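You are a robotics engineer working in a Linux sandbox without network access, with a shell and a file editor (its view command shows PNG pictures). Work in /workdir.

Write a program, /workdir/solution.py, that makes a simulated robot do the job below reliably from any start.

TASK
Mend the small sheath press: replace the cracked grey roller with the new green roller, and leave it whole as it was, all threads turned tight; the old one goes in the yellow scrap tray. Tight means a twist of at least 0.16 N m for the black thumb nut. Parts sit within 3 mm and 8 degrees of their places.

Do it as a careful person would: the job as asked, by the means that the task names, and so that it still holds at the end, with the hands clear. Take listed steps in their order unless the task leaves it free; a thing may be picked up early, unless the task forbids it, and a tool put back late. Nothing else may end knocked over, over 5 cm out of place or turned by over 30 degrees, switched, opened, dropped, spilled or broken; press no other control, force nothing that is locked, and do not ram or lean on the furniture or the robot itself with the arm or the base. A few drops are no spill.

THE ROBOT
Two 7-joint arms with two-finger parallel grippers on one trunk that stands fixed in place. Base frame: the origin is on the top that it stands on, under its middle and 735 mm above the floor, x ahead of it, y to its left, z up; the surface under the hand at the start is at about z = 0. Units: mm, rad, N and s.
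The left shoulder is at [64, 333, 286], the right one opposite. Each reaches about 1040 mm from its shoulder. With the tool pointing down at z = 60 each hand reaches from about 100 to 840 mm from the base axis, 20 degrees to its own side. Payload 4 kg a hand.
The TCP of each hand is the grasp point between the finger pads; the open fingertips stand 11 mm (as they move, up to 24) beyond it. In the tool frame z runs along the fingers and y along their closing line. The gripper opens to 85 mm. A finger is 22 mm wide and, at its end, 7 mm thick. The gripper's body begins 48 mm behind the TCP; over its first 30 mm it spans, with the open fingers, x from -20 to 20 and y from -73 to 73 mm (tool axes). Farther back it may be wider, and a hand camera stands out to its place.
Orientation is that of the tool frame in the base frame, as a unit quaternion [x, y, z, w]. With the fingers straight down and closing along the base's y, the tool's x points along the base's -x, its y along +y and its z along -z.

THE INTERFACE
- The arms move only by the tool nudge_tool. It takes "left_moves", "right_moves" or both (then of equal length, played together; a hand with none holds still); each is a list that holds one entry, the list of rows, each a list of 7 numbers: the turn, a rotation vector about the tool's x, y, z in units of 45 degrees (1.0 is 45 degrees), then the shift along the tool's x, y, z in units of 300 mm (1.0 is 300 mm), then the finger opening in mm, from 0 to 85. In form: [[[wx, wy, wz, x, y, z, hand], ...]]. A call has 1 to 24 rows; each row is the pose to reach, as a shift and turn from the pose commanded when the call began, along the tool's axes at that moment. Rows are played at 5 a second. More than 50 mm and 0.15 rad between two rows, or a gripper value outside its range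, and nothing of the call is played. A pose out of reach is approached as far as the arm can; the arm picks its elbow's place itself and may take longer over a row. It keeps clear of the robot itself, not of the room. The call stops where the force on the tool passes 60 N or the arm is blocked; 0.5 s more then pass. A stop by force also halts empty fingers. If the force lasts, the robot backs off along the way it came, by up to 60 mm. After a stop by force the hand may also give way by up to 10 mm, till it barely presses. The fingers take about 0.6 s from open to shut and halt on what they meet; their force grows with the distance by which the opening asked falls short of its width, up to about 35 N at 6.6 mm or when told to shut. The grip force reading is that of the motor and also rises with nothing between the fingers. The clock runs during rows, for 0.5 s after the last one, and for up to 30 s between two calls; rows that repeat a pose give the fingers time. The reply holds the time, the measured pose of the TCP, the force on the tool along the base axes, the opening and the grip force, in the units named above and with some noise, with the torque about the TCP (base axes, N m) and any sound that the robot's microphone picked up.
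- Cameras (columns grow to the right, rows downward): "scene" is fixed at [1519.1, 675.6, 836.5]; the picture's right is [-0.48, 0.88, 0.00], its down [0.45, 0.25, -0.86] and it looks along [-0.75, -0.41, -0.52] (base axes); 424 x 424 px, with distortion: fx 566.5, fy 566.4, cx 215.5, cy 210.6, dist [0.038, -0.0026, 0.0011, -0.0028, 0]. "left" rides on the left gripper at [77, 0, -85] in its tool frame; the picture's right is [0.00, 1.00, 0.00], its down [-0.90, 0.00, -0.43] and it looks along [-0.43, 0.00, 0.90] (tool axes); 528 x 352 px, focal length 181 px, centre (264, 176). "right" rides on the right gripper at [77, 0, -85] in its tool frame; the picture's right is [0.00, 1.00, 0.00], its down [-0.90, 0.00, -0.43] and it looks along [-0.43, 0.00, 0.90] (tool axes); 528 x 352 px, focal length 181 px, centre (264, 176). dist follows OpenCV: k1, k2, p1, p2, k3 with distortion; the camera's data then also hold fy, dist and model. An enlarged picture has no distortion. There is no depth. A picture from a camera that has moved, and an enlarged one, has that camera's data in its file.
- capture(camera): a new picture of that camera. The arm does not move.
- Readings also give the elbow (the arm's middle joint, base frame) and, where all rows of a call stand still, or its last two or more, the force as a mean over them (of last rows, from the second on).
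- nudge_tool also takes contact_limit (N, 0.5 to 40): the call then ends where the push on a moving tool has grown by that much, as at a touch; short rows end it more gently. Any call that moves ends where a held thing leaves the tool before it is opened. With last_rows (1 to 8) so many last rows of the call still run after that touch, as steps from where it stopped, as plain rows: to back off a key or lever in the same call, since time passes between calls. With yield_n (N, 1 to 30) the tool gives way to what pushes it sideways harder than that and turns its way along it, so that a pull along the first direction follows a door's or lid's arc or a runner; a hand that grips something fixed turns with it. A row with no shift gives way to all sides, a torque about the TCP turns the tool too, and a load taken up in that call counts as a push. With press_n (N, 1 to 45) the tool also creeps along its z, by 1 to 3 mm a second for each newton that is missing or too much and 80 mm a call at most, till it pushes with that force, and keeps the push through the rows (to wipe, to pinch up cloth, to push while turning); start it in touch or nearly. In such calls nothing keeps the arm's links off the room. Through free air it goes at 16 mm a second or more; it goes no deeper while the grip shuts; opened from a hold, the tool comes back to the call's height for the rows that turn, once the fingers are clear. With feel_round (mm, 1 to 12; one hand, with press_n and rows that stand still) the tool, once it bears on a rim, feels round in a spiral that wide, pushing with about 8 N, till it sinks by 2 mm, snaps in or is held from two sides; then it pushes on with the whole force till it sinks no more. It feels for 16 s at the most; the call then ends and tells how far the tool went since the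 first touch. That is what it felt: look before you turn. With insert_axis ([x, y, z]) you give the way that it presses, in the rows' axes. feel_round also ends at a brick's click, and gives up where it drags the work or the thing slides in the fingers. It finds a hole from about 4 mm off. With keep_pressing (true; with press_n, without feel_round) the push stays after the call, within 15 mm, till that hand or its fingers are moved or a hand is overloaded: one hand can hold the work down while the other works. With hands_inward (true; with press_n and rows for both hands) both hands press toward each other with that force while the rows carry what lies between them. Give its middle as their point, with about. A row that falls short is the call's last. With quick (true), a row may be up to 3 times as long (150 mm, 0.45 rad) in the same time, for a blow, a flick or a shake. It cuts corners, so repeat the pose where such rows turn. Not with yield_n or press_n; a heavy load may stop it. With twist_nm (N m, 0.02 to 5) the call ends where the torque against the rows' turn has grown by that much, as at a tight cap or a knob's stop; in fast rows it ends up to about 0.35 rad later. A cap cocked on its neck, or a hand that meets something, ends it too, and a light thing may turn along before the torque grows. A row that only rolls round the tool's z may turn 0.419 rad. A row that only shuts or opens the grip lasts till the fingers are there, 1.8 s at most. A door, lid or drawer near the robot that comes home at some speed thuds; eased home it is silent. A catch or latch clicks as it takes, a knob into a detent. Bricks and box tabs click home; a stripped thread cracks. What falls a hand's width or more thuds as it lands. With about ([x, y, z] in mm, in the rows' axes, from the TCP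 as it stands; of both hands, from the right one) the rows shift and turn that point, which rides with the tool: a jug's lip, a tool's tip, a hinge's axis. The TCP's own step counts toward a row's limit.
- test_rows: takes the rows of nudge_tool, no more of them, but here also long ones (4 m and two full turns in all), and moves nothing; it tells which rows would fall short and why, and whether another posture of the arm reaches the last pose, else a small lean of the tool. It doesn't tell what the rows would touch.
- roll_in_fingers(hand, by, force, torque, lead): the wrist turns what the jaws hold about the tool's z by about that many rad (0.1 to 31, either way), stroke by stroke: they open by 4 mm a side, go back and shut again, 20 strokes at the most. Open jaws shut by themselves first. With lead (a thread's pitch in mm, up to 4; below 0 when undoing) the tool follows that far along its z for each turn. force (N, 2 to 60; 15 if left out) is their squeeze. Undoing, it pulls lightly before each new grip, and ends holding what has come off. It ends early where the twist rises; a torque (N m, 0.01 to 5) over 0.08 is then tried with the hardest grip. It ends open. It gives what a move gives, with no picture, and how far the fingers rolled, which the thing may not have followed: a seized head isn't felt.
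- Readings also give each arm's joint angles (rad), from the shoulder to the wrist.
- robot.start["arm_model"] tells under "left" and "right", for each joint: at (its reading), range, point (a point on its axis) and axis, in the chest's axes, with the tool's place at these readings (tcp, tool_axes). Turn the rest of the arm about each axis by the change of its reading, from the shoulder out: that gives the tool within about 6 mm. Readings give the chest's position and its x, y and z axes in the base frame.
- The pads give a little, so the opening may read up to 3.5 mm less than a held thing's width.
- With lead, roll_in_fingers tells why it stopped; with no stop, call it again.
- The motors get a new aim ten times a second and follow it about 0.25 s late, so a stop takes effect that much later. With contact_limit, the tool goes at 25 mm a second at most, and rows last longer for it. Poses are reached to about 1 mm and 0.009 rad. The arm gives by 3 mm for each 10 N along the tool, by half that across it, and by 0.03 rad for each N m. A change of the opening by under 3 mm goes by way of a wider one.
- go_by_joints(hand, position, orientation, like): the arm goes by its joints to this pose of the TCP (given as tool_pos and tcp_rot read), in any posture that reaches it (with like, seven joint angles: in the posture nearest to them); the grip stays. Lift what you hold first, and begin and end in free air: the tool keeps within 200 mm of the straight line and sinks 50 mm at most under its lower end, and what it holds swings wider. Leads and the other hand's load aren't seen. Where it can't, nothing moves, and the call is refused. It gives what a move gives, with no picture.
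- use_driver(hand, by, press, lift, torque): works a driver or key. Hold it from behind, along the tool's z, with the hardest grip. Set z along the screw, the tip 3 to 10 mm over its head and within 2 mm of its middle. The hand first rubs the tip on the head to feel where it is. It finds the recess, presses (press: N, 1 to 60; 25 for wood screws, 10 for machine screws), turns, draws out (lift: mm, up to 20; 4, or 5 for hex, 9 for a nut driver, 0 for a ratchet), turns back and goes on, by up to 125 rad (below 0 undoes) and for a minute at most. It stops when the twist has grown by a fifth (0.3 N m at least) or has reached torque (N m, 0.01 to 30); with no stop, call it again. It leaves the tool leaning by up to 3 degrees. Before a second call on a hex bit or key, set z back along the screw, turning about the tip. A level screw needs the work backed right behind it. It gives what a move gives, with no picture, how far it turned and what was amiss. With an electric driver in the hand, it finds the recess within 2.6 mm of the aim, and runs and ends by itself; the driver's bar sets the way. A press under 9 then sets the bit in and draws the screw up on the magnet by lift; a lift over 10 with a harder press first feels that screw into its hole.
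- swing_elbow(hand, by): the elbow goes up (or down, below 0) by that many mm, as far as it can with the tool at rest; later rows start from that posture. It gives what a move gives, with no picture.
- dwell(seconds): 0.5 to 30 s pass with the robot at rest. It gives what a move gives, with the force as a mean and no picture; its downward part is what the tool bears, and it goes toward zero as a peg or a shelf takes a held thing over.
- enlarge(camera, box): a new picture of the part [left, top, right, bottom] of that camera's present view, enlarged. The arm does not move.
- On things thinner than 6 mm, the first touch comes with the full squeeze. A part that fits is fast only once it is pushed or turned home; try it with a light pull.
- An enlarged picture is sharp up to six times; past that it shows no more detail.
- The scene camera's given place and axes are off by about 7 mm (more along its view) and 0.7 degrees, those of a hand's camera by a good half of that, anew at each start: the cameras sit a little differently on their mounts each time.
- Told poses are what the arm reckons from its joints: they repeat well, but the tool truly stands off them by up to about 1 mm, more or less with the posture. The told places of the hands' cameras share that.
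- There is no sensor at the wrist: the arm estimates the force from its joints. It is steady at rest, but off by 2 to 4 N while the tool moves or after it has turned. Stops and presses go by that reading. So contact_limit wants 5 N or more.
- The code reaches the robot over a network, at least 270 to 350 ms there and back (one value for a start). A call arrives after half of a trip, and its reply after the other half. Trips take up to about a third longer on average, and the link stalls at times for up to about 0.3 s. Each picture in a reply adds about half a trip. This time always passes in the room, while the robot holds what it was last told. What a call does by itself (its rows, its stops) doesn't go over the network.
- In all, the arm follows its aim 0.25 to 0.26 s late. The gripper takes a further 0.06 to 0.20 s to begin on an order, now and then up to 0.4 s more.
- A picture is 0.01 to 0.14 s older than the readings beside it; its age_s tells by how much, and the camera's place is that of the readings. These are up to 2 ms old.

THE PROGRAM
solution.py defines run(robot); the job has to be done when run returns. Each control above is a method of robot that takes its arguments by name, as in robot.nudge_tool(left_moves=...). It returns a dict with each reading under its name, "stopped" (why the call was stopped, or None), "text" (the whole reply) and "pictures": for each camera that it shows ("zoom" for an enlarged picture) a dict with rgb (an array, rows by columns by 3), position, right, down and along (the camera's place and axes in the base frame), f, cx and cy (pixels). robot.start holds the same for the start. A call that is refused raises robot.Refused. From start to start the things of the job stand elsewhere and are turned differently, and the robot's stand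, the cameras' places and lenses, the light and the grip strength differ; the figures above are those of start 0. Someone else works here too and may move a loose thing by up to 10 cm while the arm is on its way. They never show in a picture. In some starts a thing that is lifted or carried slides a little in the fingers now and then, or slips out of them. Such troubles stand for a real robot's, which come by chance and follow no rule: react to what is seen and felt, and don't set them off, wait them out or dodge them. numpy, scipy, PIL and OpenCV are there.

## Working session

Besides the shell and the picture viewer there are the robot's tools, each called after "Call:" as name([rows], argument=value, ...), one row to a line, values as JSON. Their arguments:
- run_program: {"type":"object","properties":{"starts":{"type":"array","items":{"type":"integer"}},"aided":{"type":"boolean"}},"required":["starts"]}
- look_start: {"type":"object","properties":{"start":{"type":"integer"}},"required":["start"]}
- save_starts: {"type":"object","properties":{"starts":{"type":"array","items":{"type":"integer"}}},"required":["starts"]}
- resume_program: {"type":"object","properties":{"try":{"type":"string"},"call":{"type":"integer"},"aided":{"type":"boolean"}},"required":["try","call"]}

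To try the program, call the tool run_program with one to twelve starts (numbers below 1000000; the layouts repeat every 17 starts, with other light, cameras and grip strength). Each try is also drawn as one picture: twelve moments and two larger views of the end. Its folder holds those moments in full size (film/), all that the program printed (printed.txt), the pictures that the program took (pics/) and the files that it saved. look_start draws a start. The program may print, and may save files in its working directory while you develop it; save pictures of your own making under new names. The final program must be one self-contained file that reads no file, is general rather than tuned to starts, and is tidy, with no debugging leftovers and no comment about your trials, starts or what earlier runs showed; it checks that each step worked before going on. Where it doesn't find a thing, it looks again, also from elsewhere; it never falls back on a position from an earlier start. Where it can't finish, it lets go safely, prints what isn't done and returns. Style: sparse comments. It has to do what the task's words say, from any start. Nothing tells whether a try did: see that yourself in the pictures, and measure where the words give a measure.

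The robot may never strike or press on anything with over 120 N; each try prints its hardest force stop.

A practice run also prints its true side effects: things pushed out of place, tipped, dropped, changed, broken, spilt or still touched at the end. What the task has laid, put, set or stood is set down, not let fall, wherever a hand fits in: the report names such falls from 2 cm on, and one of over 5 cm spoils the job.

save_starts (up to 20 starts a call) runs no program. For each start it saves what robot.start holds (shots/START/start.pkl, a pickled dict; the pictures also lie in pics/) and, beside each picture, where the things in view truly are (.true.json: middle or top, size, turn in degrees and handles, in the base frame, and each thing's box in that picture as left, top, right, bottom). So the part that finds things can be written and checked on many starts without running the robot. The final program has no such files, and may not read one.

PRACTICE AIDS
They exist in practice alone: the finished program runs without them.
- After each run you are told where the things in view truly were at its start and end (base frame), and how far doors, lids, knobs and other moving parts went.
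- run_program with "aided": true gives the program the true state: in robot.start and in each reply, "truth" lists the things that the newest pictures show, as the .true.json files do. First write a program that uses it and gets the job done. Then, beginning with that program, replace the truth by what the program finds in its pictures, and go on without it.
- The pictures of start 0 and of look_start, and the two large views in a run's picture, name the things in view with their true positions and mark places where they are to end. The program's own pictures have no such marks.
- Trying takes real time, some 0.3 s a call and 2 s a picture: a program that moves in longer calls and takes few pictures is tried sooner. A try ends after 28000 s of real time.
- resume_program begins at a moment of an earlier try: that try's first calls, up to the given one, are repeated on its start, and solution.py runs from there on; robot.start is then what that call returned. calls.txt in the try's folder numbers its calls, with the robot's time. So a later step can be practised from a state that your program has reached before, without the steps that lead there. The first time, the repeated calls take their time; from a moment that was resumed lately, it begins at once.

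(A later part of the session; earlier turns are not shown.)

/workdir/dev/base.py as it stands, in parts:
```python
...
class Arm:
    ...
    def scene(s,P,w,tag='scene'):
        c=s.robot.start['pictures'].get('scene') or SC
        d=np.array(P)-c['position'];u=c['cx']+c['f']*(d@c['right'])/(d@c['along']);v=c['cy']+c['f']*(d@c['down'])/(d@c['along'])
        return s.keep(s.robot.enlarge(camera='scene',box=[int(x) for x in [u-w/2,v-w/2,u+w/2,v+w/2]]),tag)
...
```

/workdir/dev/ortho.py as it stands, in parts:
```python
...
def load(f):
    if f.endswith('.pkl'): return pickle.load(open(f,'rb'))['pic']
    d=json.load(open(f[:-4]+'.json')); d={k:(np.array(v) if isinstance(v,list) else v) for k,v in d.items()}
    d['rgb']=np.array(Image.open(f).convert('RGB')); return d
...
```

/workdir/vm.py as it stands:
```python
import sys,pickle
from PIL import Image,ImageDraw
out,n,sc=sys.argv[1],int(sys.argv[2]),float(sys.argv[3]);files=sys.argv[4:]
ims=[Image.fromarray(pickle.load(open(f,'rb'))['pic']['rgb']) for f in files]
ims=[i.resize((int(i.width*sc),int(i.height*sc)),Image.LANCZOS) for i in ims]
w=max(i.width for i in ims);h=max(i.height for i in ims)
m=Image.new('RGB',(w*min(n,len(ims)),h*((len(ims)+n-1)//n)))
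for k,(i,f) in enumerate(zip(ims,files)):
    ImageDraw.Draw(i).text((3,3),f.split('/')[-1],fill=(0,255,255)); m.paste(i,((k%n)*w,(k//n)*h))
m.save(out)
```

```bash
cd /workdir; python3 - <<'E'
import pickle,glob,numpy as np
np.set_printoptions(precision=2,suppress=True,linewidth=200)
S=np.array([64.2,333.4,286])
for s in (2,4,5,3):
    print(s)
    for f in sorted(glob.glob(f'runs/010_start{s}/v*.pkl')):
        d=pickle.load(open(f,'rb'))
        if 'finger' in f or 'held' in f[-9:] and 'green' not in f: continue
        print('  ',f[-16:],d['p'],d['q'],round(np.linalg.norm(d['p']-d['R'][:,2]*309.5-S),1))
E
```

```text
2
   /vl001_over1.pkl [599.8 220.5 359.4] [ 3.   -0.67  2.4   0.87  0.44  1.72 -0.41] 668.0
   vl002_press0.pkl [599.8 220.5 359.4] [ 3.   -0.67  2.4   0.87  0.44  1.72 -0.41] 668.0
   /vl003_over2.pkl [789.8 200.1 290.2] [ 3.04 -0.82  2.42  0.94  0.74  1.1  -0.52] 658.0
   008_press180.pkl [569.8 178.4 289.5] [ 2.97 -0.66  2.31  1.19  0.47  1.49 -0.59] 614.3
   l009_press90.pkl [580.1 188.8 289.4] [ 2.85 -0.81  1.93  1.16  0.74  1.61  0.83] 619.3
   vl010_press0.pkl [590.6 179.  289.7] [ 2.86 -0.97  1.65  1.09  0.99  1.78  2.29] 633.1
   011_press270.pkl [580.  169.  290.2] [ 3.   -0.69  2.31  1.13  0.49  1.52 -2.17] 625.7
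   l012_endnear.pkl [465.2 179.3 249.9] [ 2.66 -0.67  1.79  1.66  0.67  1.36 -0.97] 508.2
   vl013_endfar.pkl [689.  179.9 250.2] [ 3.06 -1.16  1.6   0.64  1.3   1.88 -0.59] 699.5
   /vl014_over3.pkl [789.5 200.4 260.3] [ 2.87 -1.12  1.64  1.03  1.5   1.39 -0.78] 644.5
   /vl015_green.pkl [876.7 158.7 179.7] [ 3.07 -1.32  1.67  0.62  1.54  1.25 -0.41] 700.4
   6_greenhover.pkl [902.9 147.7 119.6] [ 3.06 -1.41  1.7   0.65  1.59  1.09 -0.6 ] 697.7
   17_greenheld.pkl [903.7 148.9 126.7] [ 3.06 -1.42  1.63  0.65  1.65  1.11 -0.6 ] 697.2
   vl018_staged.pkl [719.2 309.4 106. ] [ 2.47 -1.32  1.66  1.7   1.85  1.18 -1.14] 494.8
   2/vl019_last.pkl [719.2 309.4 106. ] [ 2.47 -1.32  1.66  1.7   1.85  1.18 -1.14] 494.8
4
   /vl001_over1.pkl [600.4 219.7 359.8] [ 3.02 -0.67  2.45  0.86  0.41  1.73 -0.39] 670.4
   vl002_press0.pkl [600.4 219.7 359.8] [ 3.02 -0.67  2.45  0.86  0.41  1.73 -0.39] 670.4
   /vl003_over2.pkl [790.1 199.4 290.7] [ 3.02 -0.83  2.38  0.95  0.78  1.1  -0.55] 656.7
   008_press180.pkl [570.1 178.5 289.2] [ 2.96 -0.67  2.26  1.19  0.51  1.5  -0.62] 614.5
   l009_press90.pkl [580.5 189.3 289.4] [ 2.84 -0.83  1.88  1.16  0.78  1.63  0.81] 619.9
   vl010_press0.pkl [589.8 178.6 289.5] [ 2.86 -0.99  1.61  1.09  1.02  1.8   2.28] 633.1
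   011_press270.pkl [580.  168.1 289.8] [ 3.02 -0.68  2.33  1.13  0.48  1.51 -2.16] 624.8
   l012_endnear.pkl [464.8 179.5 249.7] [ 2.67 -0.64  1.83  1.66  0.64  1.34 -0.94] 507.4
   vl013_endfar.pkl [688.7 179.4 249.8] [ 3.06 -1.15  1.65  0.64  1.25  1.86 -0.59] 699.3
   /vl014_over3.pkl [789.9 200.1 259.5] [ 2.88 -1.13  1.62  1.02  1.51  1.41 -0.78] 646.0
   /vl015_green.pkl [864.9 173.2 180.1] [ 3.06 -1.31  1.65  0.6   1.52  1.32 -0.38] 703.3
   6_greenhover.pkl [882.8 170.4 131.6] [ 3.06 -1.41  1.58  0.59  1.63  1.25  0.1 ] 703.1
   17_greenheld.pkl [884.3 171.8 136.8] [ 3.06 -1.4   1.59  0.59  1.62  1.25  0.1 ] 703.9
   vl018_staged.pkl [719.4 309.9 104.9] [ 2.55 -1.33  1.62  1.44  1.59  1.32 -0.88] 559.2
   4/vl019_last.pkl [719.4 309.9 104.9] [ 2.55 -1.33  1.62  1.44  1.59  1.32 -0.88] 559.2
5
   /vl001_over1.pkl [599.6 220.3 359.6] [ 3.01 -0.67  2.42  0.86  0.43  1.73 -0.4 ] 669.6
   vl002_press0.pkl [599.6 220.3 359.6] [ 3.01 -0.67  2.42  0.86  0.43  1.73 -0.4 ] 669.6
   /vl003_over2.pkl [789.7 199.5 291.2] [ 3.03 -0.83  2.39  0.93  0.78  1.12 -0.53] 659.3
   008_press180.pkl [570.1 179.  289.1] [ 2.95 -0.67  2.26  1.19  0.51  1.5  -0.61] 613.7
   l009_press90.pkl [579.7 189.6 289.4] [ 2.83 -0.83  1.88  1.16  0.77  1.63  0.82] 619.8
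   vl010_press0.pkl [590.2 178.7 289.9] [ 2.85 -0.98  1.62  1.1   1.01  1.78  2.28] 630.7
   011_press270.pkl [579.8 168.8 289.4] [ 3.01 -0.68  2.34  1.13  0.47  1.5  -2.16] 624.5
   l012_endnear.pkl [464.8 179.3 249.8] [ 2.67 -0.64  1.84  1.66  0.63  1.34 -0.93] 508.0
   vl013_endfar.pkl [688.4 179.9 249.4] [ 3.06 -1.15  1.64  0.64  1.26  1.86 -0.59] 698.6
   /vl014_over3.pkl [790.7 199.6 260.3] [ 2.88 -1.13  1.63  1.02  1.5   1.4  -0.77] 645.4
   /vl015_green.pkl [894.  210.8 164.2] [ 3.06 -1.35  1.66  0.49  1.52  1.26 -0.3 ] 712.7
   6_greenhover.pkl [912.3 211.1  93.3] [ 3.   -1.45  1.7   0.6   1.57  1.09 -0.59] 702.5
   17_greenheld.pkl [926.8 210.2  93.5] [ 3.06 -1.46  1.68  0.47  1.56  1.09 -0.51] 714.5
   vl018_staged.pkl [719.3 310.4 135. ] [ 2.48 -1.19  1.72  1.64  1.66  1.1  -1.06] 511.8
   5/vl019_last.pkl [719.3 310.4 135. ] [ 2.48 -1.19  1.72  1.64  1.66  1.1  -1.06] 511.8
3
   /vl001_over1.pkl [599.9 219.3 360.3] [ 0.55  0.68  0.89  0.87 -0.53  1.77  0.1 ] 669.1
   vl002_press0.pkl [599.9 219.3 360.3] [ 0.55  0.68  0.89  0.87 -0.53  1.77  0.1 ] 669.1
   /vl003_over2.pkl [790.1 200.7 289.7] [ 0.56  0.84  0.89  0.94 -0.67  1.1   0.12] 657.8
   008_press180.pkl [570.  178.4 289.5] [ 0.74  0.65  0.9   1.18 -0.48  1.52  0.07] 614.8
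   l009_press90.pkl [580.5 189.2 290.1] [ 0.53  0.6   0.52  1.14 -0.28  1.47  1.51] 621.1
   vl010_press0.pkl [590.2 179.1 290.1] [ 0.36  0.6   0.16  1.08 -0.09  1.47  2.93] 631.0
   011_press270.pkl [580.2 169.2 289.6] [ 0.82  0.79  1.22  1.13 -0.73  1.65 -1.38] 625.5
   l012_endnear.pkl [464.8 179.4 249.3] [ 0.98  0.44  0.93  1.65 -0.37  1.24  0.03] 508.8
   vl013_endfar.pkl [695.4 179.8 248.8] [ 0.42  0.98  0.78  0.57 -0.63  1.72 -0.02] 705.4
   /vl014_over3.pkl [790.4 199.9 259.9] [ 0.56  0.85  0.85  1.01 -0.68  1.02  0.16] 645.8
   /vl015_green.pkl [868.4 199.4 156.7] [ 0.22  1.27  0.72  0.21 -0.72  1.37  0.08] 728.4
   6_greenhover.pkl [873.4 198.7  97.6] [ 0.29  1.25  0.64  0.51 -0.67  1.1   0.77] 709.8
   17_greenheld.pkl [893.5 196.1  88.4] [ 0.2   1.39  0.64  0.15 -0.65  1.25  0.64] 729.9
   vl018_staged.pkl [719.8 309.7 114.1] [ 0.43  0.89  0.77  1.38 -0.82  0.83  0.53] 570.9
   3/vl019_last.pkl [719.8 309.7 114.1] [ 0.43  0.89  0.77  1.38 -0.82  0.83  0.53] 570.9
```

```bash
cd /workdir; python3 - <<'E'
import pickle,numpy as np
for s in range(17):
    d=pickle.load(open(f'shots/{s}/start.pkl','rb'))
    print(s,d['left_tool_pos'],d['left_joint angles'],d['right_tool_pos'])
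E
python3 vm.py pics/m.png 4 0.8 runs/010_start1/v*.pkl
```

```text
0 [308.8, 214.9, 454.5] [0.894, -0.103, 0.401, 1.477, 0.04, 1.758, 2.655] [368.4, -72.4, 393.9]
1 [358.3, 286.7, 394.3] [1.41, -0.147, 1.115, 1.635, 0.129, 1.571, 2.845] [373.7, -45.5, 463.6]
2 [405.9, 362.7, 370.3] [1.908, -0.553, 1.344, 1.6, 0.541, 1.663, 2.594] [459.1, -25.7, 383.0]
3 [300.9, 226.0, 416.1] [0.895, -0.147, 0.403, 1.634, 0.058, 1.644, 2.651] [376.3, -15.2, 475.4]
4 [399.7, 368.6, 406.5] [1.923, -0.59, 1.25, 1.499, 0.572, 1.806, 2.557] [456.6, -58.2, 397.9]
5 [344.0, 304.8, 429.6] [1.695, -0.379, 1.087, 1.557, 0.34, 1.754, 2.569] [371.0, -62.8, 443.7]
6 [290.6, 238.5, 419.5] [0.869, -0.183, 0.386, 1.649, 0.066, 1.66, 2.658] [456.6, -53.6, 380.6]
7 [295.4, 232.6, 445.0] [1.559, -0.271, 0.827, 1.559, 0.202, 1.766, 2.433] [376.8, -16.9, 464.4]
8 [309.1, 214.7, 425.0] [0.885, -0.112, 0.391, 1.58, 0.044, 1.667, 2.649] [458.6, -32.8, 376.7]
9 [278.4, 253.5, 458.6] [1.234, -0.264, 0.609, 1.548, 0.155, 1.81, 2.534] [371.7, -59.3, 443.3]
10 [294.2, 234.6, 435.4] [1.707, -0.339, 0.873, 1.599, 0.264, 1.758, 2.332] [373.7, -46.3, 466.2]
11 [419.3, 345.2, 417.2] [2.016, -0.478, 1.436, 1.417, 0.489, 1.768, 2.649] [459.1, -28.3, 398.4]
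12 [383.1, 385.8, 449.5] [-0.094, 0.038, 0.086, 1.363, -0.002, 1.738, -2.964] [456.3, -53.0, 388.2]
13 [295.6, 233.8, 429.8] [1.602, -0.297, 0.85, 1.613, 0.222, 1.726, 2.398] [459.6, -3.9, 391.9]
14 [292.9, 236.0, 447.6] [1.614, -0.3, 0.84, 1.557, 0.229, 1.785, 2.393] [369.6, -68.5, 414.7]
15 [301.5, 224.9, 468.5] [1.635, -0.243, 0.897, 1.457, 0.195, 1.833, 2.442] [376.0, -17.9, 346.3]
16 [313.9, 206.9, 468.8] [0.599, -0.061, 0.14, 1.4, 0.009, 1.803, 2.684] [457.7, -40.5, 400.7]
```

View /workdir/pics/m.png

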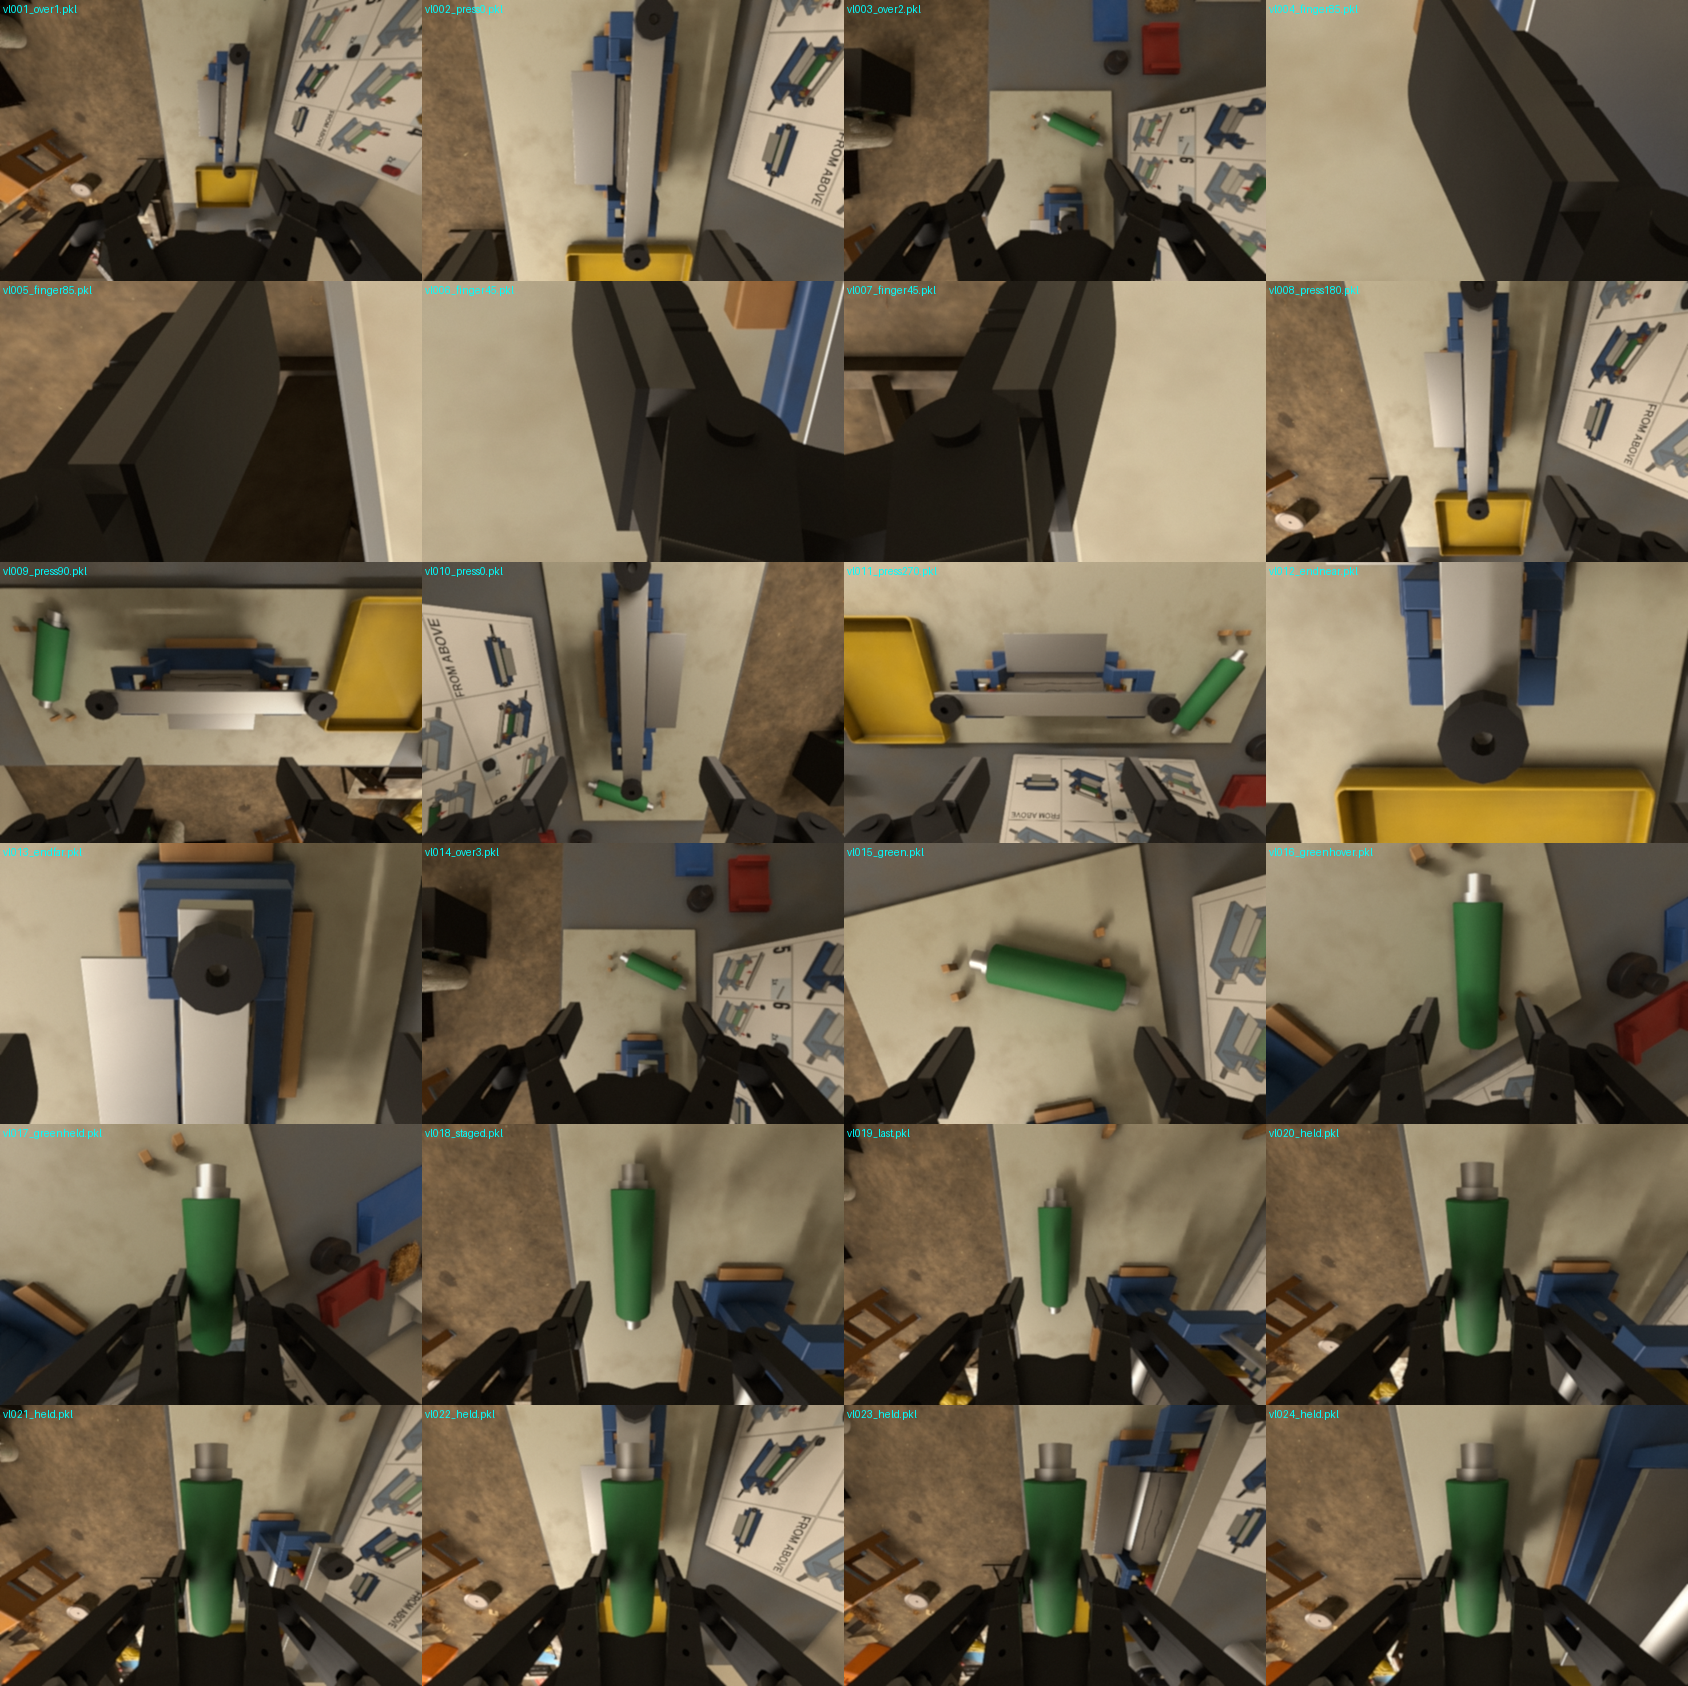

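```bash
cd /workdir; ls runs/00[4678]_start0/*.pkl | sed 's/runs.//;s/_start0//' | tr '\n' ' '; python3 vm.py pics/m.png 4 0.8 $(ls runs/007_start0/vl*.pkl | head -24)
```

```text
004/v001_fing85.pkl 004/v002_fing60.pkl 004/v003_fing40.pkl 004/v004_fing30.pkl 004/v005_fing0.pkl 004/v006_nut.pkl 004/v007_nut.pkl 004/v008_nut.pkl 004/v009_nut.pkl 004/v010_nut.pkl 004/v011_nut.pkl 004/v012_nut.pkl 006/vl001_nutheld.pkl 006/vl002_scene.pkl 006/vl003_nutboard.pkl 006/vl004_nut2.pkl 006/vl005_nut2.pkl 006/vl006_nutheld.pkl 006/vl007_nutboard.pkl 006/vl008_bar.pkl 007/vl001_barheld.pkl 007/vl002_barlift.pkl 007/vl003_barfar.pkl 007/vl004_barnear.pkl 007/vl005_barboard.pkl 007/vl006_block.pkl 007/vl007_block.pkl 007/vl008_blocklift.pkl 007/vl009_scene.pkl 007/vl010_blockboard.pkl 007/vl011_blockboard.pkl 007/vl012_slot.pkl 007/vl013_slot.pkl 007/vl014_rollerheld.pkl 007/vl015_rollerlift.pkl 007/vl016_tray.pkl 007/vl017_empty.pkl 007/vl018_emptytop.pkl 007/vl019_emptytop.pkl 007/vl020_empty.pkl 007/vl021_empty.pkl 008/vl001_green.pkl 008/vl002_green.pkl 008/vl003_green.pkl 008/vl004_greenheld.pkl 008/vl005_green.pkl 008/vl006_greenheld.pkl 008/vl007_greenover.pkl 008/vl008_greenover.pkl 008/vl009_ins.pkl 008/vl010_ins.pkl 008/vl011_ins.pkl 008/vl012_ins.pkl 008/vl013_greenin.pkl 008/vl014_blockover.pkl 008/vl015_blockin.pkl 008/vl016_blockover.pkl 008/vl017_blockin.pkl 008/vl018_barover.pkl 008/vl019_ins.pkl 008/vl020_ins.pkl 008/vl021_ins.pkl 008/vl022_ins.pkl 008/vl023_barin.pkl 008/vl024_nutover.pkl 008/vl025_nutins.pkl 008/vl026_nutins.pkl 008/vl027_nutins.pkl 
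```

View /workdir/pics/m.png

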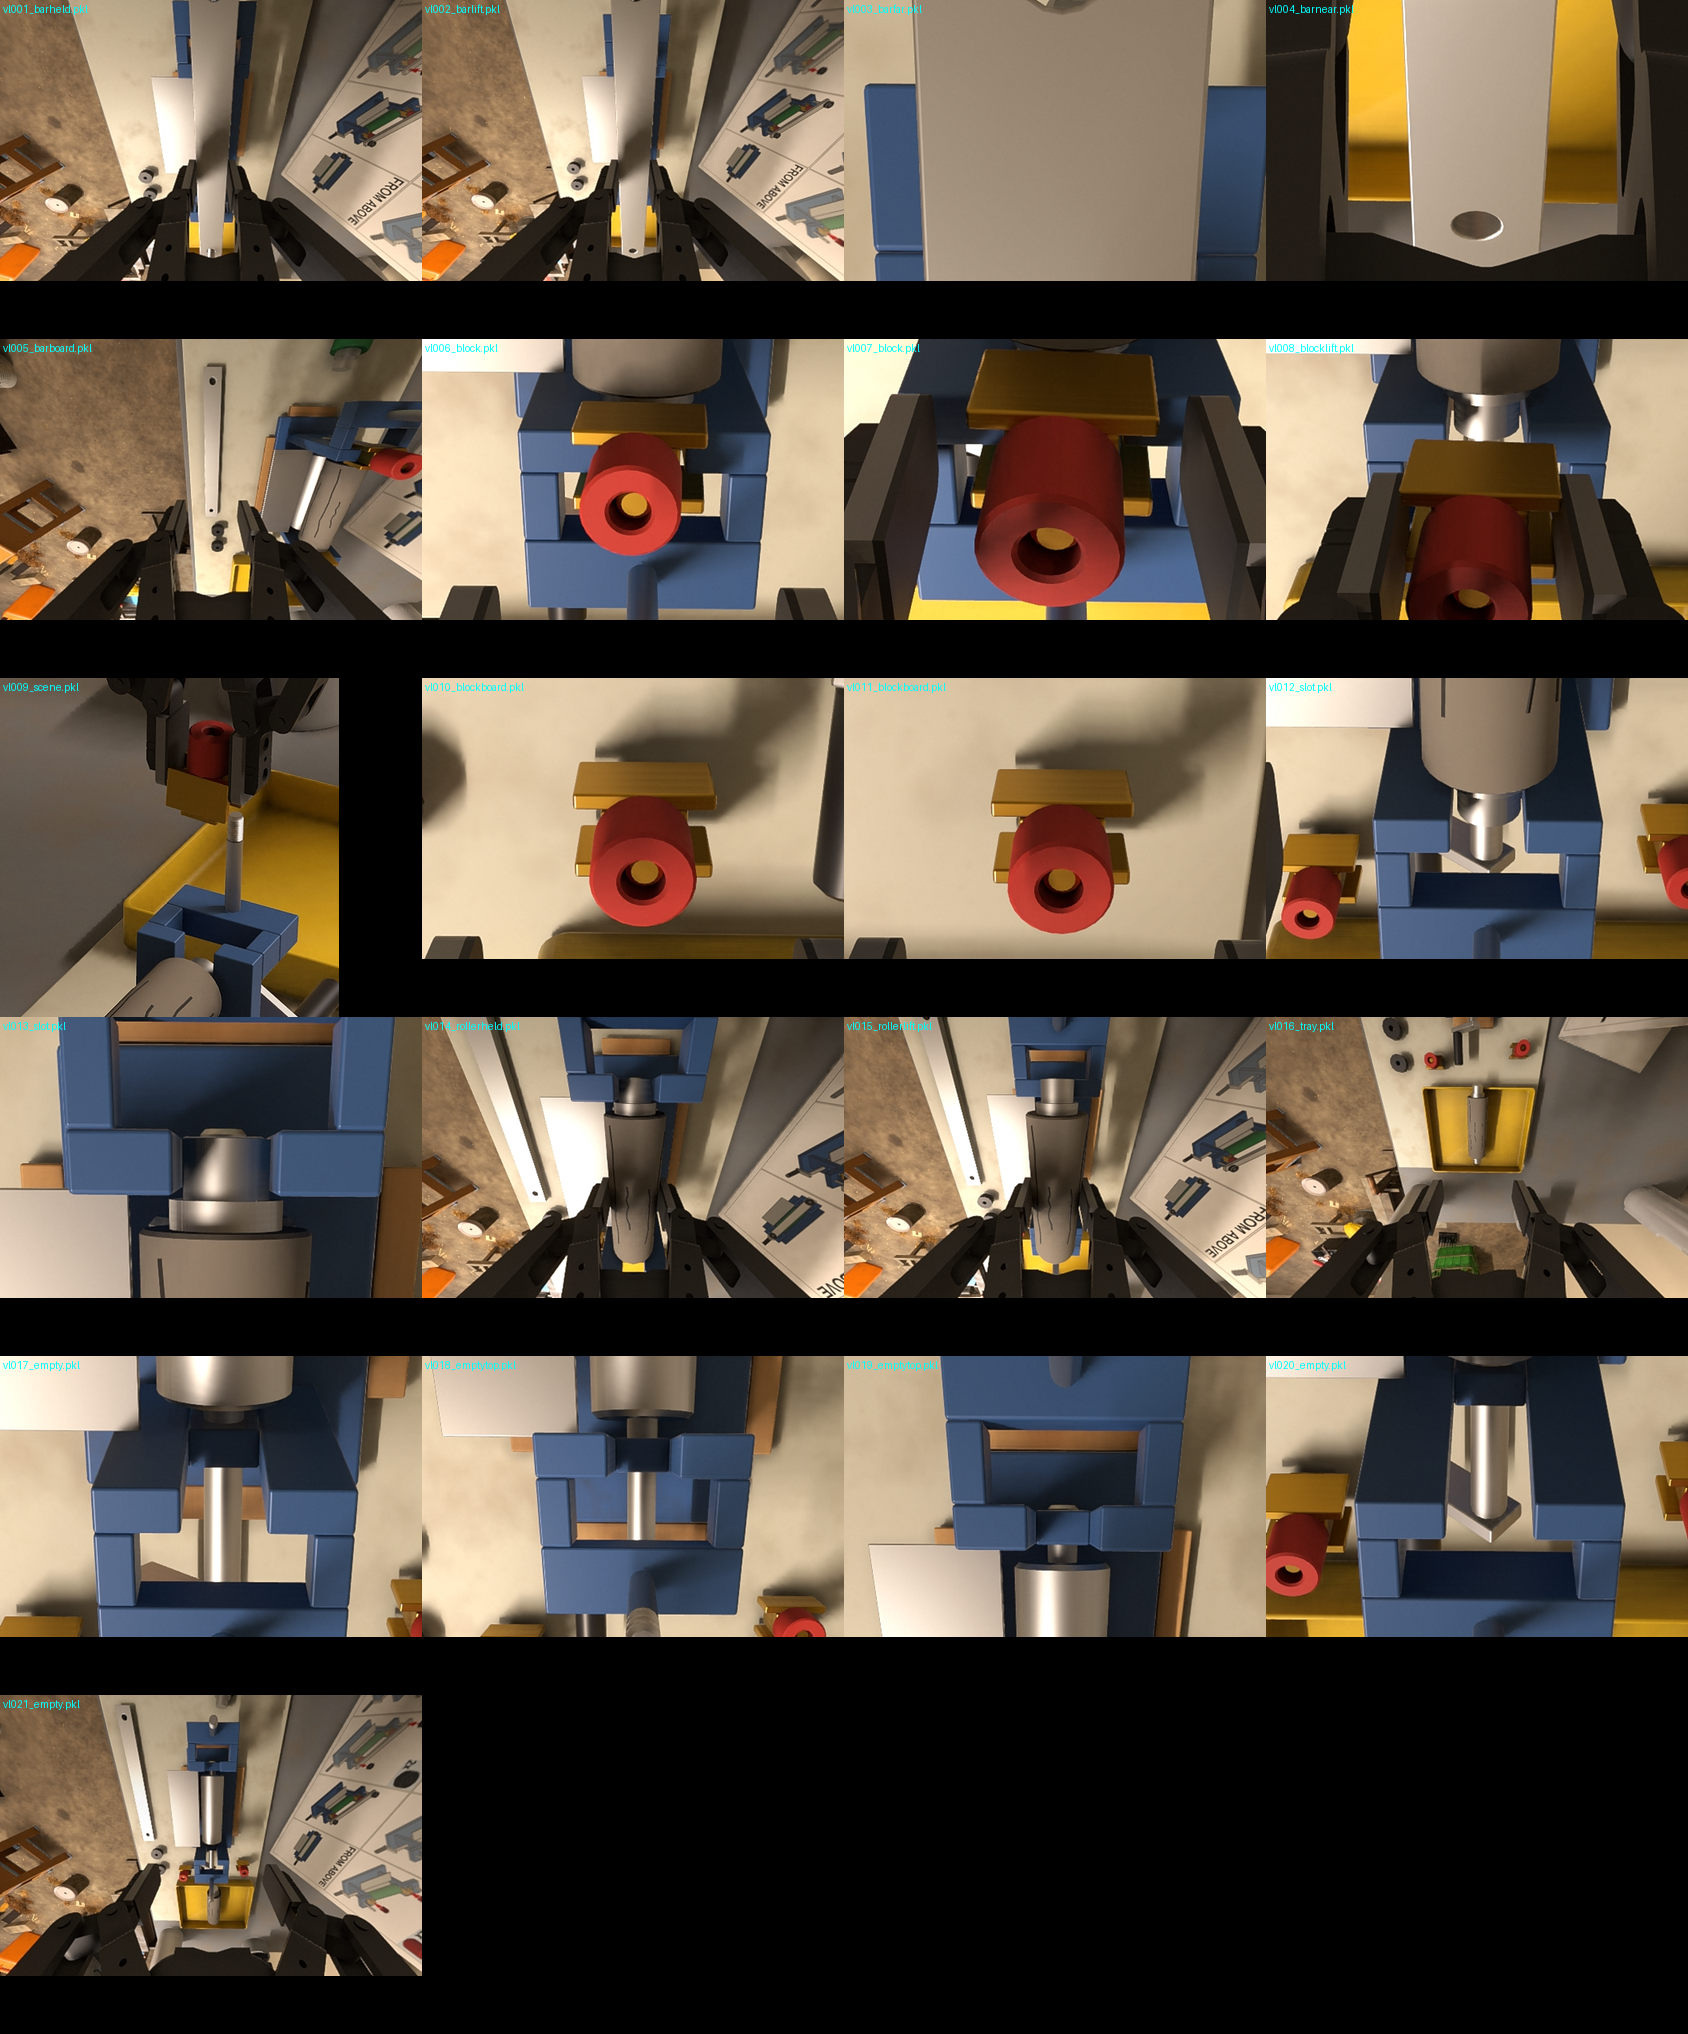

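```bash
cd /workdir; mkdir -p src; cat > src/a_head.py <<'E'
import itertools

import cv2
import numpy as np
from scipy.spatial.transform import Rotation

X, Y, Z = np.eye(3)


def turn(vector):
    return Rotation.from_rotvec(vector).as_matrix()


def turn_vector(matrix):
    return Rotation.from_matrix(matrix).as_rotvec()


def frame(place=(0, 0, 0), axes=np.eye(3)):
    pose = np.eye(4)
    pose[:3, :3], pose[:3, 3] = axes, place
    return pose


def shift(x=0.0, y=0.0, z=0.0):
    return frame((x, y, z))


def spin(axis, degrees):
    return frame(axes=turn(axis * np.radians(degrees)))


def inverse(pose):
    return np.linalg.inv(pose)


def apply(pose, points):
    return np.asarray(points) @ pose[:3, :3].T + pose[:3, 3]


def norm(vectors):
    return np.linalg.norm(vectors, axis=-1)


def unit(vectors):
    return vectors / (norm(vectors)[..., None] + 1e-12)


def angle(a, b):
    return np.degrees(np.arccos(np.clip(unit(a) @ unit(b), -1, 1)))


def spread(low, high, step):
    count = max(int((high - low) / step), 1)
    return low + (high - low) * (np.arange(count) + 0.5) / count

E
cat > src/b_shapes.py <<'E'

class Box:
    def __init__(self, x, y, z, colour=None, sharp=True):
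        self.low, self.high = np.sort([x, y, z], axis=1).T.astype(float)
        self.colour, self.sharp = colour, sharp

    def edges(self, eye, step):
        for k in range(3):
            i, j = (k + 1) % 3, (k + 2) % 3
            along = spread(self.low[k], self.high[k], step)
            for a, b in itertools.product((self.low[i], self.high[i]), (self.low[j], self.high[j])):
                points = np.empty((len(along), 3))
                points[:, k], points[:, i], points[:, j] = along, a, b
                yield points, np.tile(np.eye(3)[k], (len(along), 1))

    def entry(self, eye, rays):
        """The part of each ray's length at which it enters the shape, or infinity."""
        a, b = (self.low - eye) / rays, (self.high - eye) / rays
        near, far = np.minimum(a, b).max(1), np.maximum(a, b).min(1)
        return np.where((near < far) & (far > 0), near, np.inf)

    def gap(self, points):
        beyond = np.maximum(self.low - points, points - self.high)
        return norm(np.maximum(beyond, 0)) + np.minimum(beyond.max(-1), 0)


class Rod(Box):
    """A cylinder along the given axis that fills its box."""

    def __init__(self, axis, radius, span, colour=None, at=(0, 0, 0), bore=0, bevel=0.0, sharp=True):
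        limits = [np.add(at[k], span if k == axis else (-radius, radius)) for k in range(3)]
        super().__init__(*limits, colour, sharp)
        self.k, self.radius, self.bore, self.bevel = axis, radius, bore, bevel
        self.axis = np.eye(3)[axis]
        self.middle = (self.low + self.high) / 2
        self.half = (self.high - self.low)[axis] / 2

    def edges(self, eye, step):
        u, v = np.roll(self.axis, 1), np.roll(self.axis, 2)
        rims = [(self.radius - self.bevel / 2, self.half - self.bevel / 2)] + [(self.bore, self.half)] * (self.bore > 0)
        for (radius, half), end in itertools.product(rims, (-1, 1)):
            a = spread(0, 2 * np.pi, min(step / radius, 0.6))[:, None]
            yield self.middle + end * half * self.axis + radius * (np.cos(a) * u + np.sin(a) * v), np.cos(a) * v - np.sin(a) * u
        out = (eye - self.middle) * (1 - self.axis)
        if norm(out) > self.radius:
            along = spread(self.bevel - self.half, self.half - self.bevel, step)[:, None] * self.axis
            for side in (-1, 1):
                radial = turn(side * np.arccos(self.radius / norm(out)) * self.axis) @ unit(out)
                yield self.middle + self.radius * radial + along, np.tile(self.axis, (len(along), 1))

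    def entry(self, eye, rays):
        start = eye - self.middle
        o, d = start * (1 - self.axis), rays * (1 - self.axis)
        a, b = (d * d).sum(1), d @ o
        square = b * b - a * (o @ o - (self.radius - self.bevel / 2) ** 2)
        root = np.sqrt(np.maximum(square, 0))
        ends = (np.array([[-1], [1]]) * (self.half - self.bevel / 2) - start[self.k]) / rays[:, self.k]
        near, far = np.maximum((-b - root) / a, ends.min(0)), np.minimum((-b + root) / a, ends.max(0))
        return np.where((square > 0) & (near < far) & (far > 0), near, np.inf)

    def gap(self, points):
        local = points - self.middle
        beyond = np.stack([norm(local * (1 - self.axis)) - self.radius, abs(local[..., self.k]) - self.half], -1)
        return norm(np.maximum(beyond, 0)) + np.minimum(beyond.max(-1), 0)


class Thing:
    def __init__(self, shapes, pose, name=''):
        self.shapes, self.pose, self.name = shapes, pose, name

    @property
    def place(self):
        return self.pose[:3, 3]

    def at(self, pose):
        return Thing(self.shapes, pose, self.name)

    def entry(self, eye, points):
        back = inverse(self.pose)
        eye = apply(back, eye)
        rays = apply(back, points) - eye + 1e-7
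        return np.array([shape.entry(eye, rays) for shape in self.shapes])

    def hides(self, eye, points):
        return (1 - self.entry(eye, points).min(0)) * norm(points - eye) > 0.5

    def edges(self, eye, step):
        local_eye = apply(inverse(self.pose), eye)
        pairs = [pair for shape in self.shapes if shape.sharp for pair in shape.edges(local_eye, step)]
        points, tangents = (np.concatenate(column) for column in zip(*pairs))
        points, tangents = apply(self.pose, points), tangents @ self.pose[:3, :3].T
        shown = ~self.hides(eye, points)
        return points[shown], tangents[shown]

    def gap(self, points):
        local = apply(inverse(self.pose), points)
        return np.min([shape.gap(local) for shape in self.shapes], axis=0)

E
cat > src/c_models.py <<'E'

def sides(*span):
    return [np.multiply(span, sign) for sign in (-1, 1)]


def about(half):
    return -half, half


# The press's frame has its origin on the work board, x along the rollers and the feed table towards +y.
STUD_X, SLOT_X = 115, 78
PRESS = (
    [Box(x, y, (10, 118), 'blue') for x in sides(72, 84) for y in sides(11, 32)]
    + [Box(x, y, (102, 118), 'blue') for x in sides(84, 104) for y in sides(22, 32)]
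    + [Box(x, about(32), (102, 118), 'blue') for x in sides(104, 126)]
    + [Box(about(100), about(50), (0, 10), 'blue'), Box(about(66), (21, 75), (73, 76), 'steel')]
    + [Rod(2, 4, (118, 172), at=(x, 0, 0), bevel=1) for x in about(STUD_X)]
    + [Rod(0, 20, about(65), 'steel', at=(0, 0, 56), bevel=1.5)]
)
NUT = [Rod(2, 14.8, about(8), 'black', bore=4.3)]
BAR = [Box(about(132), about(13), about(5), 'steel')] + [Rod(2, 5.2, about(5), at=(x, 0, 0)) for x in about(STUD_X)]
BLOCK = (
    [Box(x, about(16), (5, 26), 'brass') for x in sides(6.8, 10.6)]
    + [Box(about(10.6), about(10.4), (0, 26), 'brass'), Rod(2, 3.5, (26, 42.5), 'brass')]
)
SPRING = [Rod(2, 10.6, about(10), 'red', bore=5, bevel=1)]


def roller(colour):
    return [Rod(0, 20, about(65), colour, bevel=1.5), Rod(0, 13, about(71.2)), Rod(0, 10, about(83.5))]


def fingertip(opening):
    return np.interp(opening, [0, 20, 30, 40, 50, 60, 72, 85], [23.7, 23.8, 23.4, 22.2, 20.7, 18.7, 15.5, 11])


def pads(opening):
    tip = fingertip(opening)
    return [Box(about(11), y, (tip - 37.5, tip)) for y in sides(opening / 2, opening / 2 + 7.5)]


def knuckles(opening):
    tip = fingertip(opening)
    links = [Box(about(14), y, (-48, tip - 30), sharp=False) for y in sides(opening / 2, opening / 2 + 28)]
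    return links + [Box(about(20), about(73), (-80, -48), sharp=False), Box(about(38), about(45), (-150, -60), sharp=False)]

E
cat > src/d_vision.py <<'E'

LENS = frame((76.8, 0, -85), np.array([[0, 1, 0], [-0.9026, 0, -0.4305], [-0.4305, 0, 0.9026]]).T)


class View:
    """An undistorted picture from the hand camera."""

    mount = np.eye(4)

    def __init__(self, picture, opening):
        self.rgb = np.asarray(picture['rgb'], np.float32)
        self.tone = np.sqrt(self.rgb + 4)
        self.f, self.centre = picture['f'], np.array([picture['cx'], picture['cy']]) - 0.5
        axes = np.array([picture['right'], picture['down'], picture['along']]).T
        self.told = frame(picture['position'], Rotation.from_matrix(axes).as_matrix())
        self.tool = self.told @ inverse(LENS)
        self.hand = Thing(pads(opening) + knuckles(opening), self.tool)

    @property
    def camera(self):
        return self.told @ View.mount

    @property
    def eye(self):
        return self.camera[:3, 3]

    def pixels(self, points):
        local = apply(inverse(self.camera), points)
        return self.centre + self.f * local[..., :2] / np.maximum(local[..., 2:], 1)

    def within(self, pixels, margin=3):
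        return ((pixels > margin) & (pixels < np.array(self.rgb.shape[1::-1]) - 1 - margin)).all(-1)

    def scale(self, point):
        return self.f / max(apply(inverse(self.camera), point)[2], 40)

    def outline(self, thing, others, step=None):
        """The thing's visible edge points, with their pixels and their normals in the picture."""
        points, tangents = thing.edges(self.eye, step or max(5 / self.scale(thing.place), 1))
        pixels = self.pixels(points)
        along = self.pixels(points + 0.1 * tangents) - pixels
        keep = self.within(pixels) & (norm(along) > 0.02 * self.scale(thing.place))
        for other in [*others, self.hand]:
            if other is not thing:
                keep[keep] = ~other.hides(self.eye, points[keep])
        return points[keep], pixels[keep], unit(along[keep]) @ [[0, 1], [-1, 0]]

    def find_edges(self, pixels, normals, reach):
        """For each point, the way along its normal to the likeliest edge nearby, and that edge's strength."""
        half = int(2.5 * reach) + 4
        offsets = np.arange(-half, half + 1)
        line = pixels[:, None] + offsets[:, None] * normals[:, None]
        along = normals[:, None, ::-1] * [1, -1]
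        profile = sum(cv2.remap(self.tone, np.float32(line + k * along), None, cv2.INTER_LINEAR, None, cv2.BORDER_REPLICATE)
                      for k in (-2, -1, 0, 1, 2)) / 5
        slope = norm(profile[:, 2:] - profile[:, :-2])
        left, middle, right = slope[:, :-2], slope[:, 1:-1], slope[:, 2:]
        where = offsets[2:-2] + 0.5 * (right - left) / np.maximum(2 * middle - left - right, 1e-6)
        strength = np.where((middle >= left) & (middle > right), middle ** 2 / (middle ** 2 + 0.6 ** 2), 0)
        best = np.argmax(strength * np.exp(-0.5 * (where / reach) ** 2), axis=1)[:, None]
        return np.take_along_axis(where, best, 1)[:, 0].clip(-half, half), np.take_along_axis(strength, best, 1)[:, 0]


def nudged(pose, step):
    return frame(pose[:3, 3] + step[:3], turn(step[3:]) @ pose[:3, :3])


def fit(views, things, slacks, others=(), reach=3.0, mount_slack=None):
    """Moves the things so that their edges lie on those in the views.

    A slack holds the expected errors along and about the base axes, in mm and degrees."""
    calibrating = mount_slack is not None
    slack = np.ravel([*slacks, mount_slack if calibrating else np.zeros(6)]) * np.tile([1, 1, 1, *np.radians([1, 1, 1])], len(things) + 1)
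    stiffness = 1 / np.maximum(slack, 1e-6) ** 2
    total = np.zeros(len(slack))
    for width in [*np.geomspace(reach, 0.4, 8), 0.4, 0.4]:
        rows, errors, weights, widths = [], [], [], []
        for view, (k, thing) in itertools.product(views, enumerate([*things, None][:len(things) + calibrating])):
            thing = thing or view.hand
            points, pixels, normals = view.outline(thing, [*things, *others])
            if not len(points):
                continue
            scale = view.scale(points.mean(0))
            offset, strength = view.find_edges(pixels, normals, max(width * scale, 1.2))
            local = apply(inverse(view.camera), points)
            pull = np.c_[normals, -(normals * local[:, :2]).sum(1) / local[:, 2]] * view.f / local[:, 2:]
            push = pull @ view.camera[:3, :3].T
            row = np.zeros((len(points), len(slack)))
            row[:, 6 * k:6 * k + 6] = np.c_[push, np.cross(points - thing.place, push)]
            row[:, -6:] = -np.c_[pull, np.cross(local, pull)]
            noise = max(0.8 * width * scale, 0.8)
            rows.append(row / noise)
            errors.append(offset / noise)
            weights.append(strength / 4)
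        if not rows:
            return
        rows, errors, weights = np.concatenate(rows), np.concatenate(errors), np.concatenate(weights)
        step = np.zeros(len(slack))
        for _ in range(4):
            weighted = rows.T * weights / (1 + (errors - rows @ step) ** 2) ** 2
            step = np.linalg.solve(weighted @ rows + np.diag(stiffness), weighted @ errors - stiffness * total)
        total += step
        for k, thing in enumerate(things):
            thing.pose = nudged(thing.pose, step[6 * k:6 * k + 6])
        if calibrating:
            View.mount = View.mount @ frame(step[-6:-3], turn(step[-3:]))


def edge_match(view, thing, others=()):
    """The share of the thing's outline that lies on edges in the view."""
    points, pixels, normals = view.outline(thing, others)
    if len(points) < 12:
        return 0.0
    reach = max(0.5 * view.scale(thing.place), 1.2)
    offset, strength = view.find_edges(pixels, normals, reach)
    return np.mean(strength * np.exp(-0.5 * (offset / reach) ** 2))

E
cat > dev/off.py <<'E'
import pickle,glob,sys
exec(''.join(open(f).read() for f in sorted(glob.glob('/workdir/src/[a-d]_*.py'))))
np.set_printoptions(precision=2,suppress=True,linewidth=200)
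def lv(pat):
    f=sorted(glob.glob(pat))[0]; d=pickle.load(open(f,'rb')); v=View(d['pic'],d['w']); v.d=d; v.file=f; return v
def draw(v,things,sc=2,hand=False,gamma=0.7):
    im=cv2.resize(np.uint8(255*(v.rgb/255)**gamma),None,fx=sc,fy=sc,interpolation=cv2.INTER_CUBIC)
    for t in list(things)+[v.hand]*hand:
        p,px,n=v.outline(t,things)
        for q in px: cv2.circle(im,tuple(np.int32(((q+.5)*sc-.5)*16)),18,(0,255,255),-1,cv2.LINE_AA,4)
    return im
def save(ims,n,out='/workdir/pics/m.png'):
    h=max(i.shape[0] for i in ims);w=max(i.shape[1] for i in ims)
    m=np.zeros((h*((len(ims)+n-1)//n),w*n,3),'u1')
    for k,i in enumerate(ims): m[k//n*h:k//n*h+i.shape[0],k%n*w:k%n*w+i.shape[1]]=i
    cv2.imwrite(out,m[...,::-1])
def show(P): return np.r_[P[:3,3],np.degrees(turn_vector(P[:3,:3]))]
E
cat > dev/t1.py <<'E'
exec(open('/workdir/dev/off.py').read())
import time
for s in range(1,7):
    d=f'runs/010_start{s}/'
    vs=[lv(d+f'*{t}.pkl') for t in('8_press180','press90','10_press0','press270','endnear','endfar')]
    View.mount=np.eye(4)
    P=shift(580,179,12)
    press=Thing(PRESS,P);bar=Thing(BAR,P@shift(z=156.5));nuts=[Thing(NUT,P@shift(x,0,170)) for x in(-115,115)]
    old=Thing(roller('grey'),P@shift(z=96))
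    t0=time.time()
    for v in vs: v.hand.shapes=[Box(*np.c_[b.low,b.high],sharp=k==0) for k,b in enumerate(v.hand.shapes)]
    for r in (6,2):
        fit(vs,[press,bar,*nuts],[[5,5,.01,1,1,2],[5,5,3,3,1,2],[5,5,3,1,1,0],[5,5,3,1,1,0]],[old],reach=r,mount_slack=[3,3,3,.4,.4,.4])
    print(s,show(View.mount),'press',show(press.pose),'bar',show(bar.pose),nuts[0].place,nuts[1].place,round(time.time()-t0,1))
    print([round(edge_match(v,press,[bar,old,*nuts]),2) for v in vs])
    if s==1: save([draw(v,[press,bar,old,*nuts],1.6) for v in vs],2)
E
python3 dev/t1.py
```

```text
1 [ 0.7   6.51 -1.76 -0.02  0.   -0.16] press [578.04 176.41  12.    -0.22   0.49   0.08] bar [579.35 177.52 169.2   -2.33  -0.12   0.03] [462.6  176.7  179.48] [694.13 176.79 182.35] 2.2
[np.float64(0.63), np.float64(0.62), np.float64(0.54), np.float64(0.58), np.float64(0.59), np.float64(0.52)]
2 [-1.88 -0.47  2.07 -0.23  0.22 -0.54] press [579.78 179.14  12.    -0.01   0.31   0.12] bar [580.55 179.79 168.35  -1.89   0.01   0.16] [464.9  178.83 181.09] [695.57 179.1  182.41] 2.4
[np.float64(0.78), np.float64(0.75), np.float64(0.74), np.float64(0.69), np.float64(0.73), np.float64(0.62)]
3 [-4.92  0.48  7.85  0.18 -0.31 -0.42] press [578.24 178.01  12.    -0.09   0.53  -0.04] bar [579.47 178.8  167.74  -2.94   0.19  -0.03] [464.22 178.31 181.45] [694.46 178.   182.07] 1.9
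[np.float64(0.73), np.float64(0.73), np.float64(0.7), np.float64(0.65), np.float64(0.68), np.float64(0.6)]
4 [-2.06  3.91  2.    0.19  0.06  0.05] press [579.3  178.59  12.    -0.08   0.32   0.08] bar [579.34 179.32 167.92  -3.95   0.21   0.13] [464.26 178.51 180.92] [694.82 178.85 181.69] 2.0
[np.float64(0.74), np.float64(0.74), np.float64(0.7), np.float64(0.69), np.float64(0.67), np.float64(0.61)]
5 [2.89 2.85 0.96 0.4  0.48 0.3 ] press [580.54 178.14  12.    -0.19  -0.06   0.01] bar [580.09 178.98 168.39  -2.38   0.08   0.03] [464.16 178.4  180.49] [695.21 178.32 182.27] 2.0
[np.float64(0.69), np.float64(0.72), np.float64(0.69), np.float64(0.66), np.float64(0.75), np.float64(0.6)]
6 [ 2.16  0.19 -2.09  0.5   0.54 -0.63] press [578.84 177.31  12.    -0.24   0.75   0.74] bar [581.06 178.55 170.5   -1.52  -0.3    0.83] [465.43 183.16 182.24] [696.27 172.97 181.66] 2.4
[np.float64(0.24), np.float64(0.55), np.float64(0.18), np.float64(0.5), np.float64(0.2), np.float64(0.43)]
```

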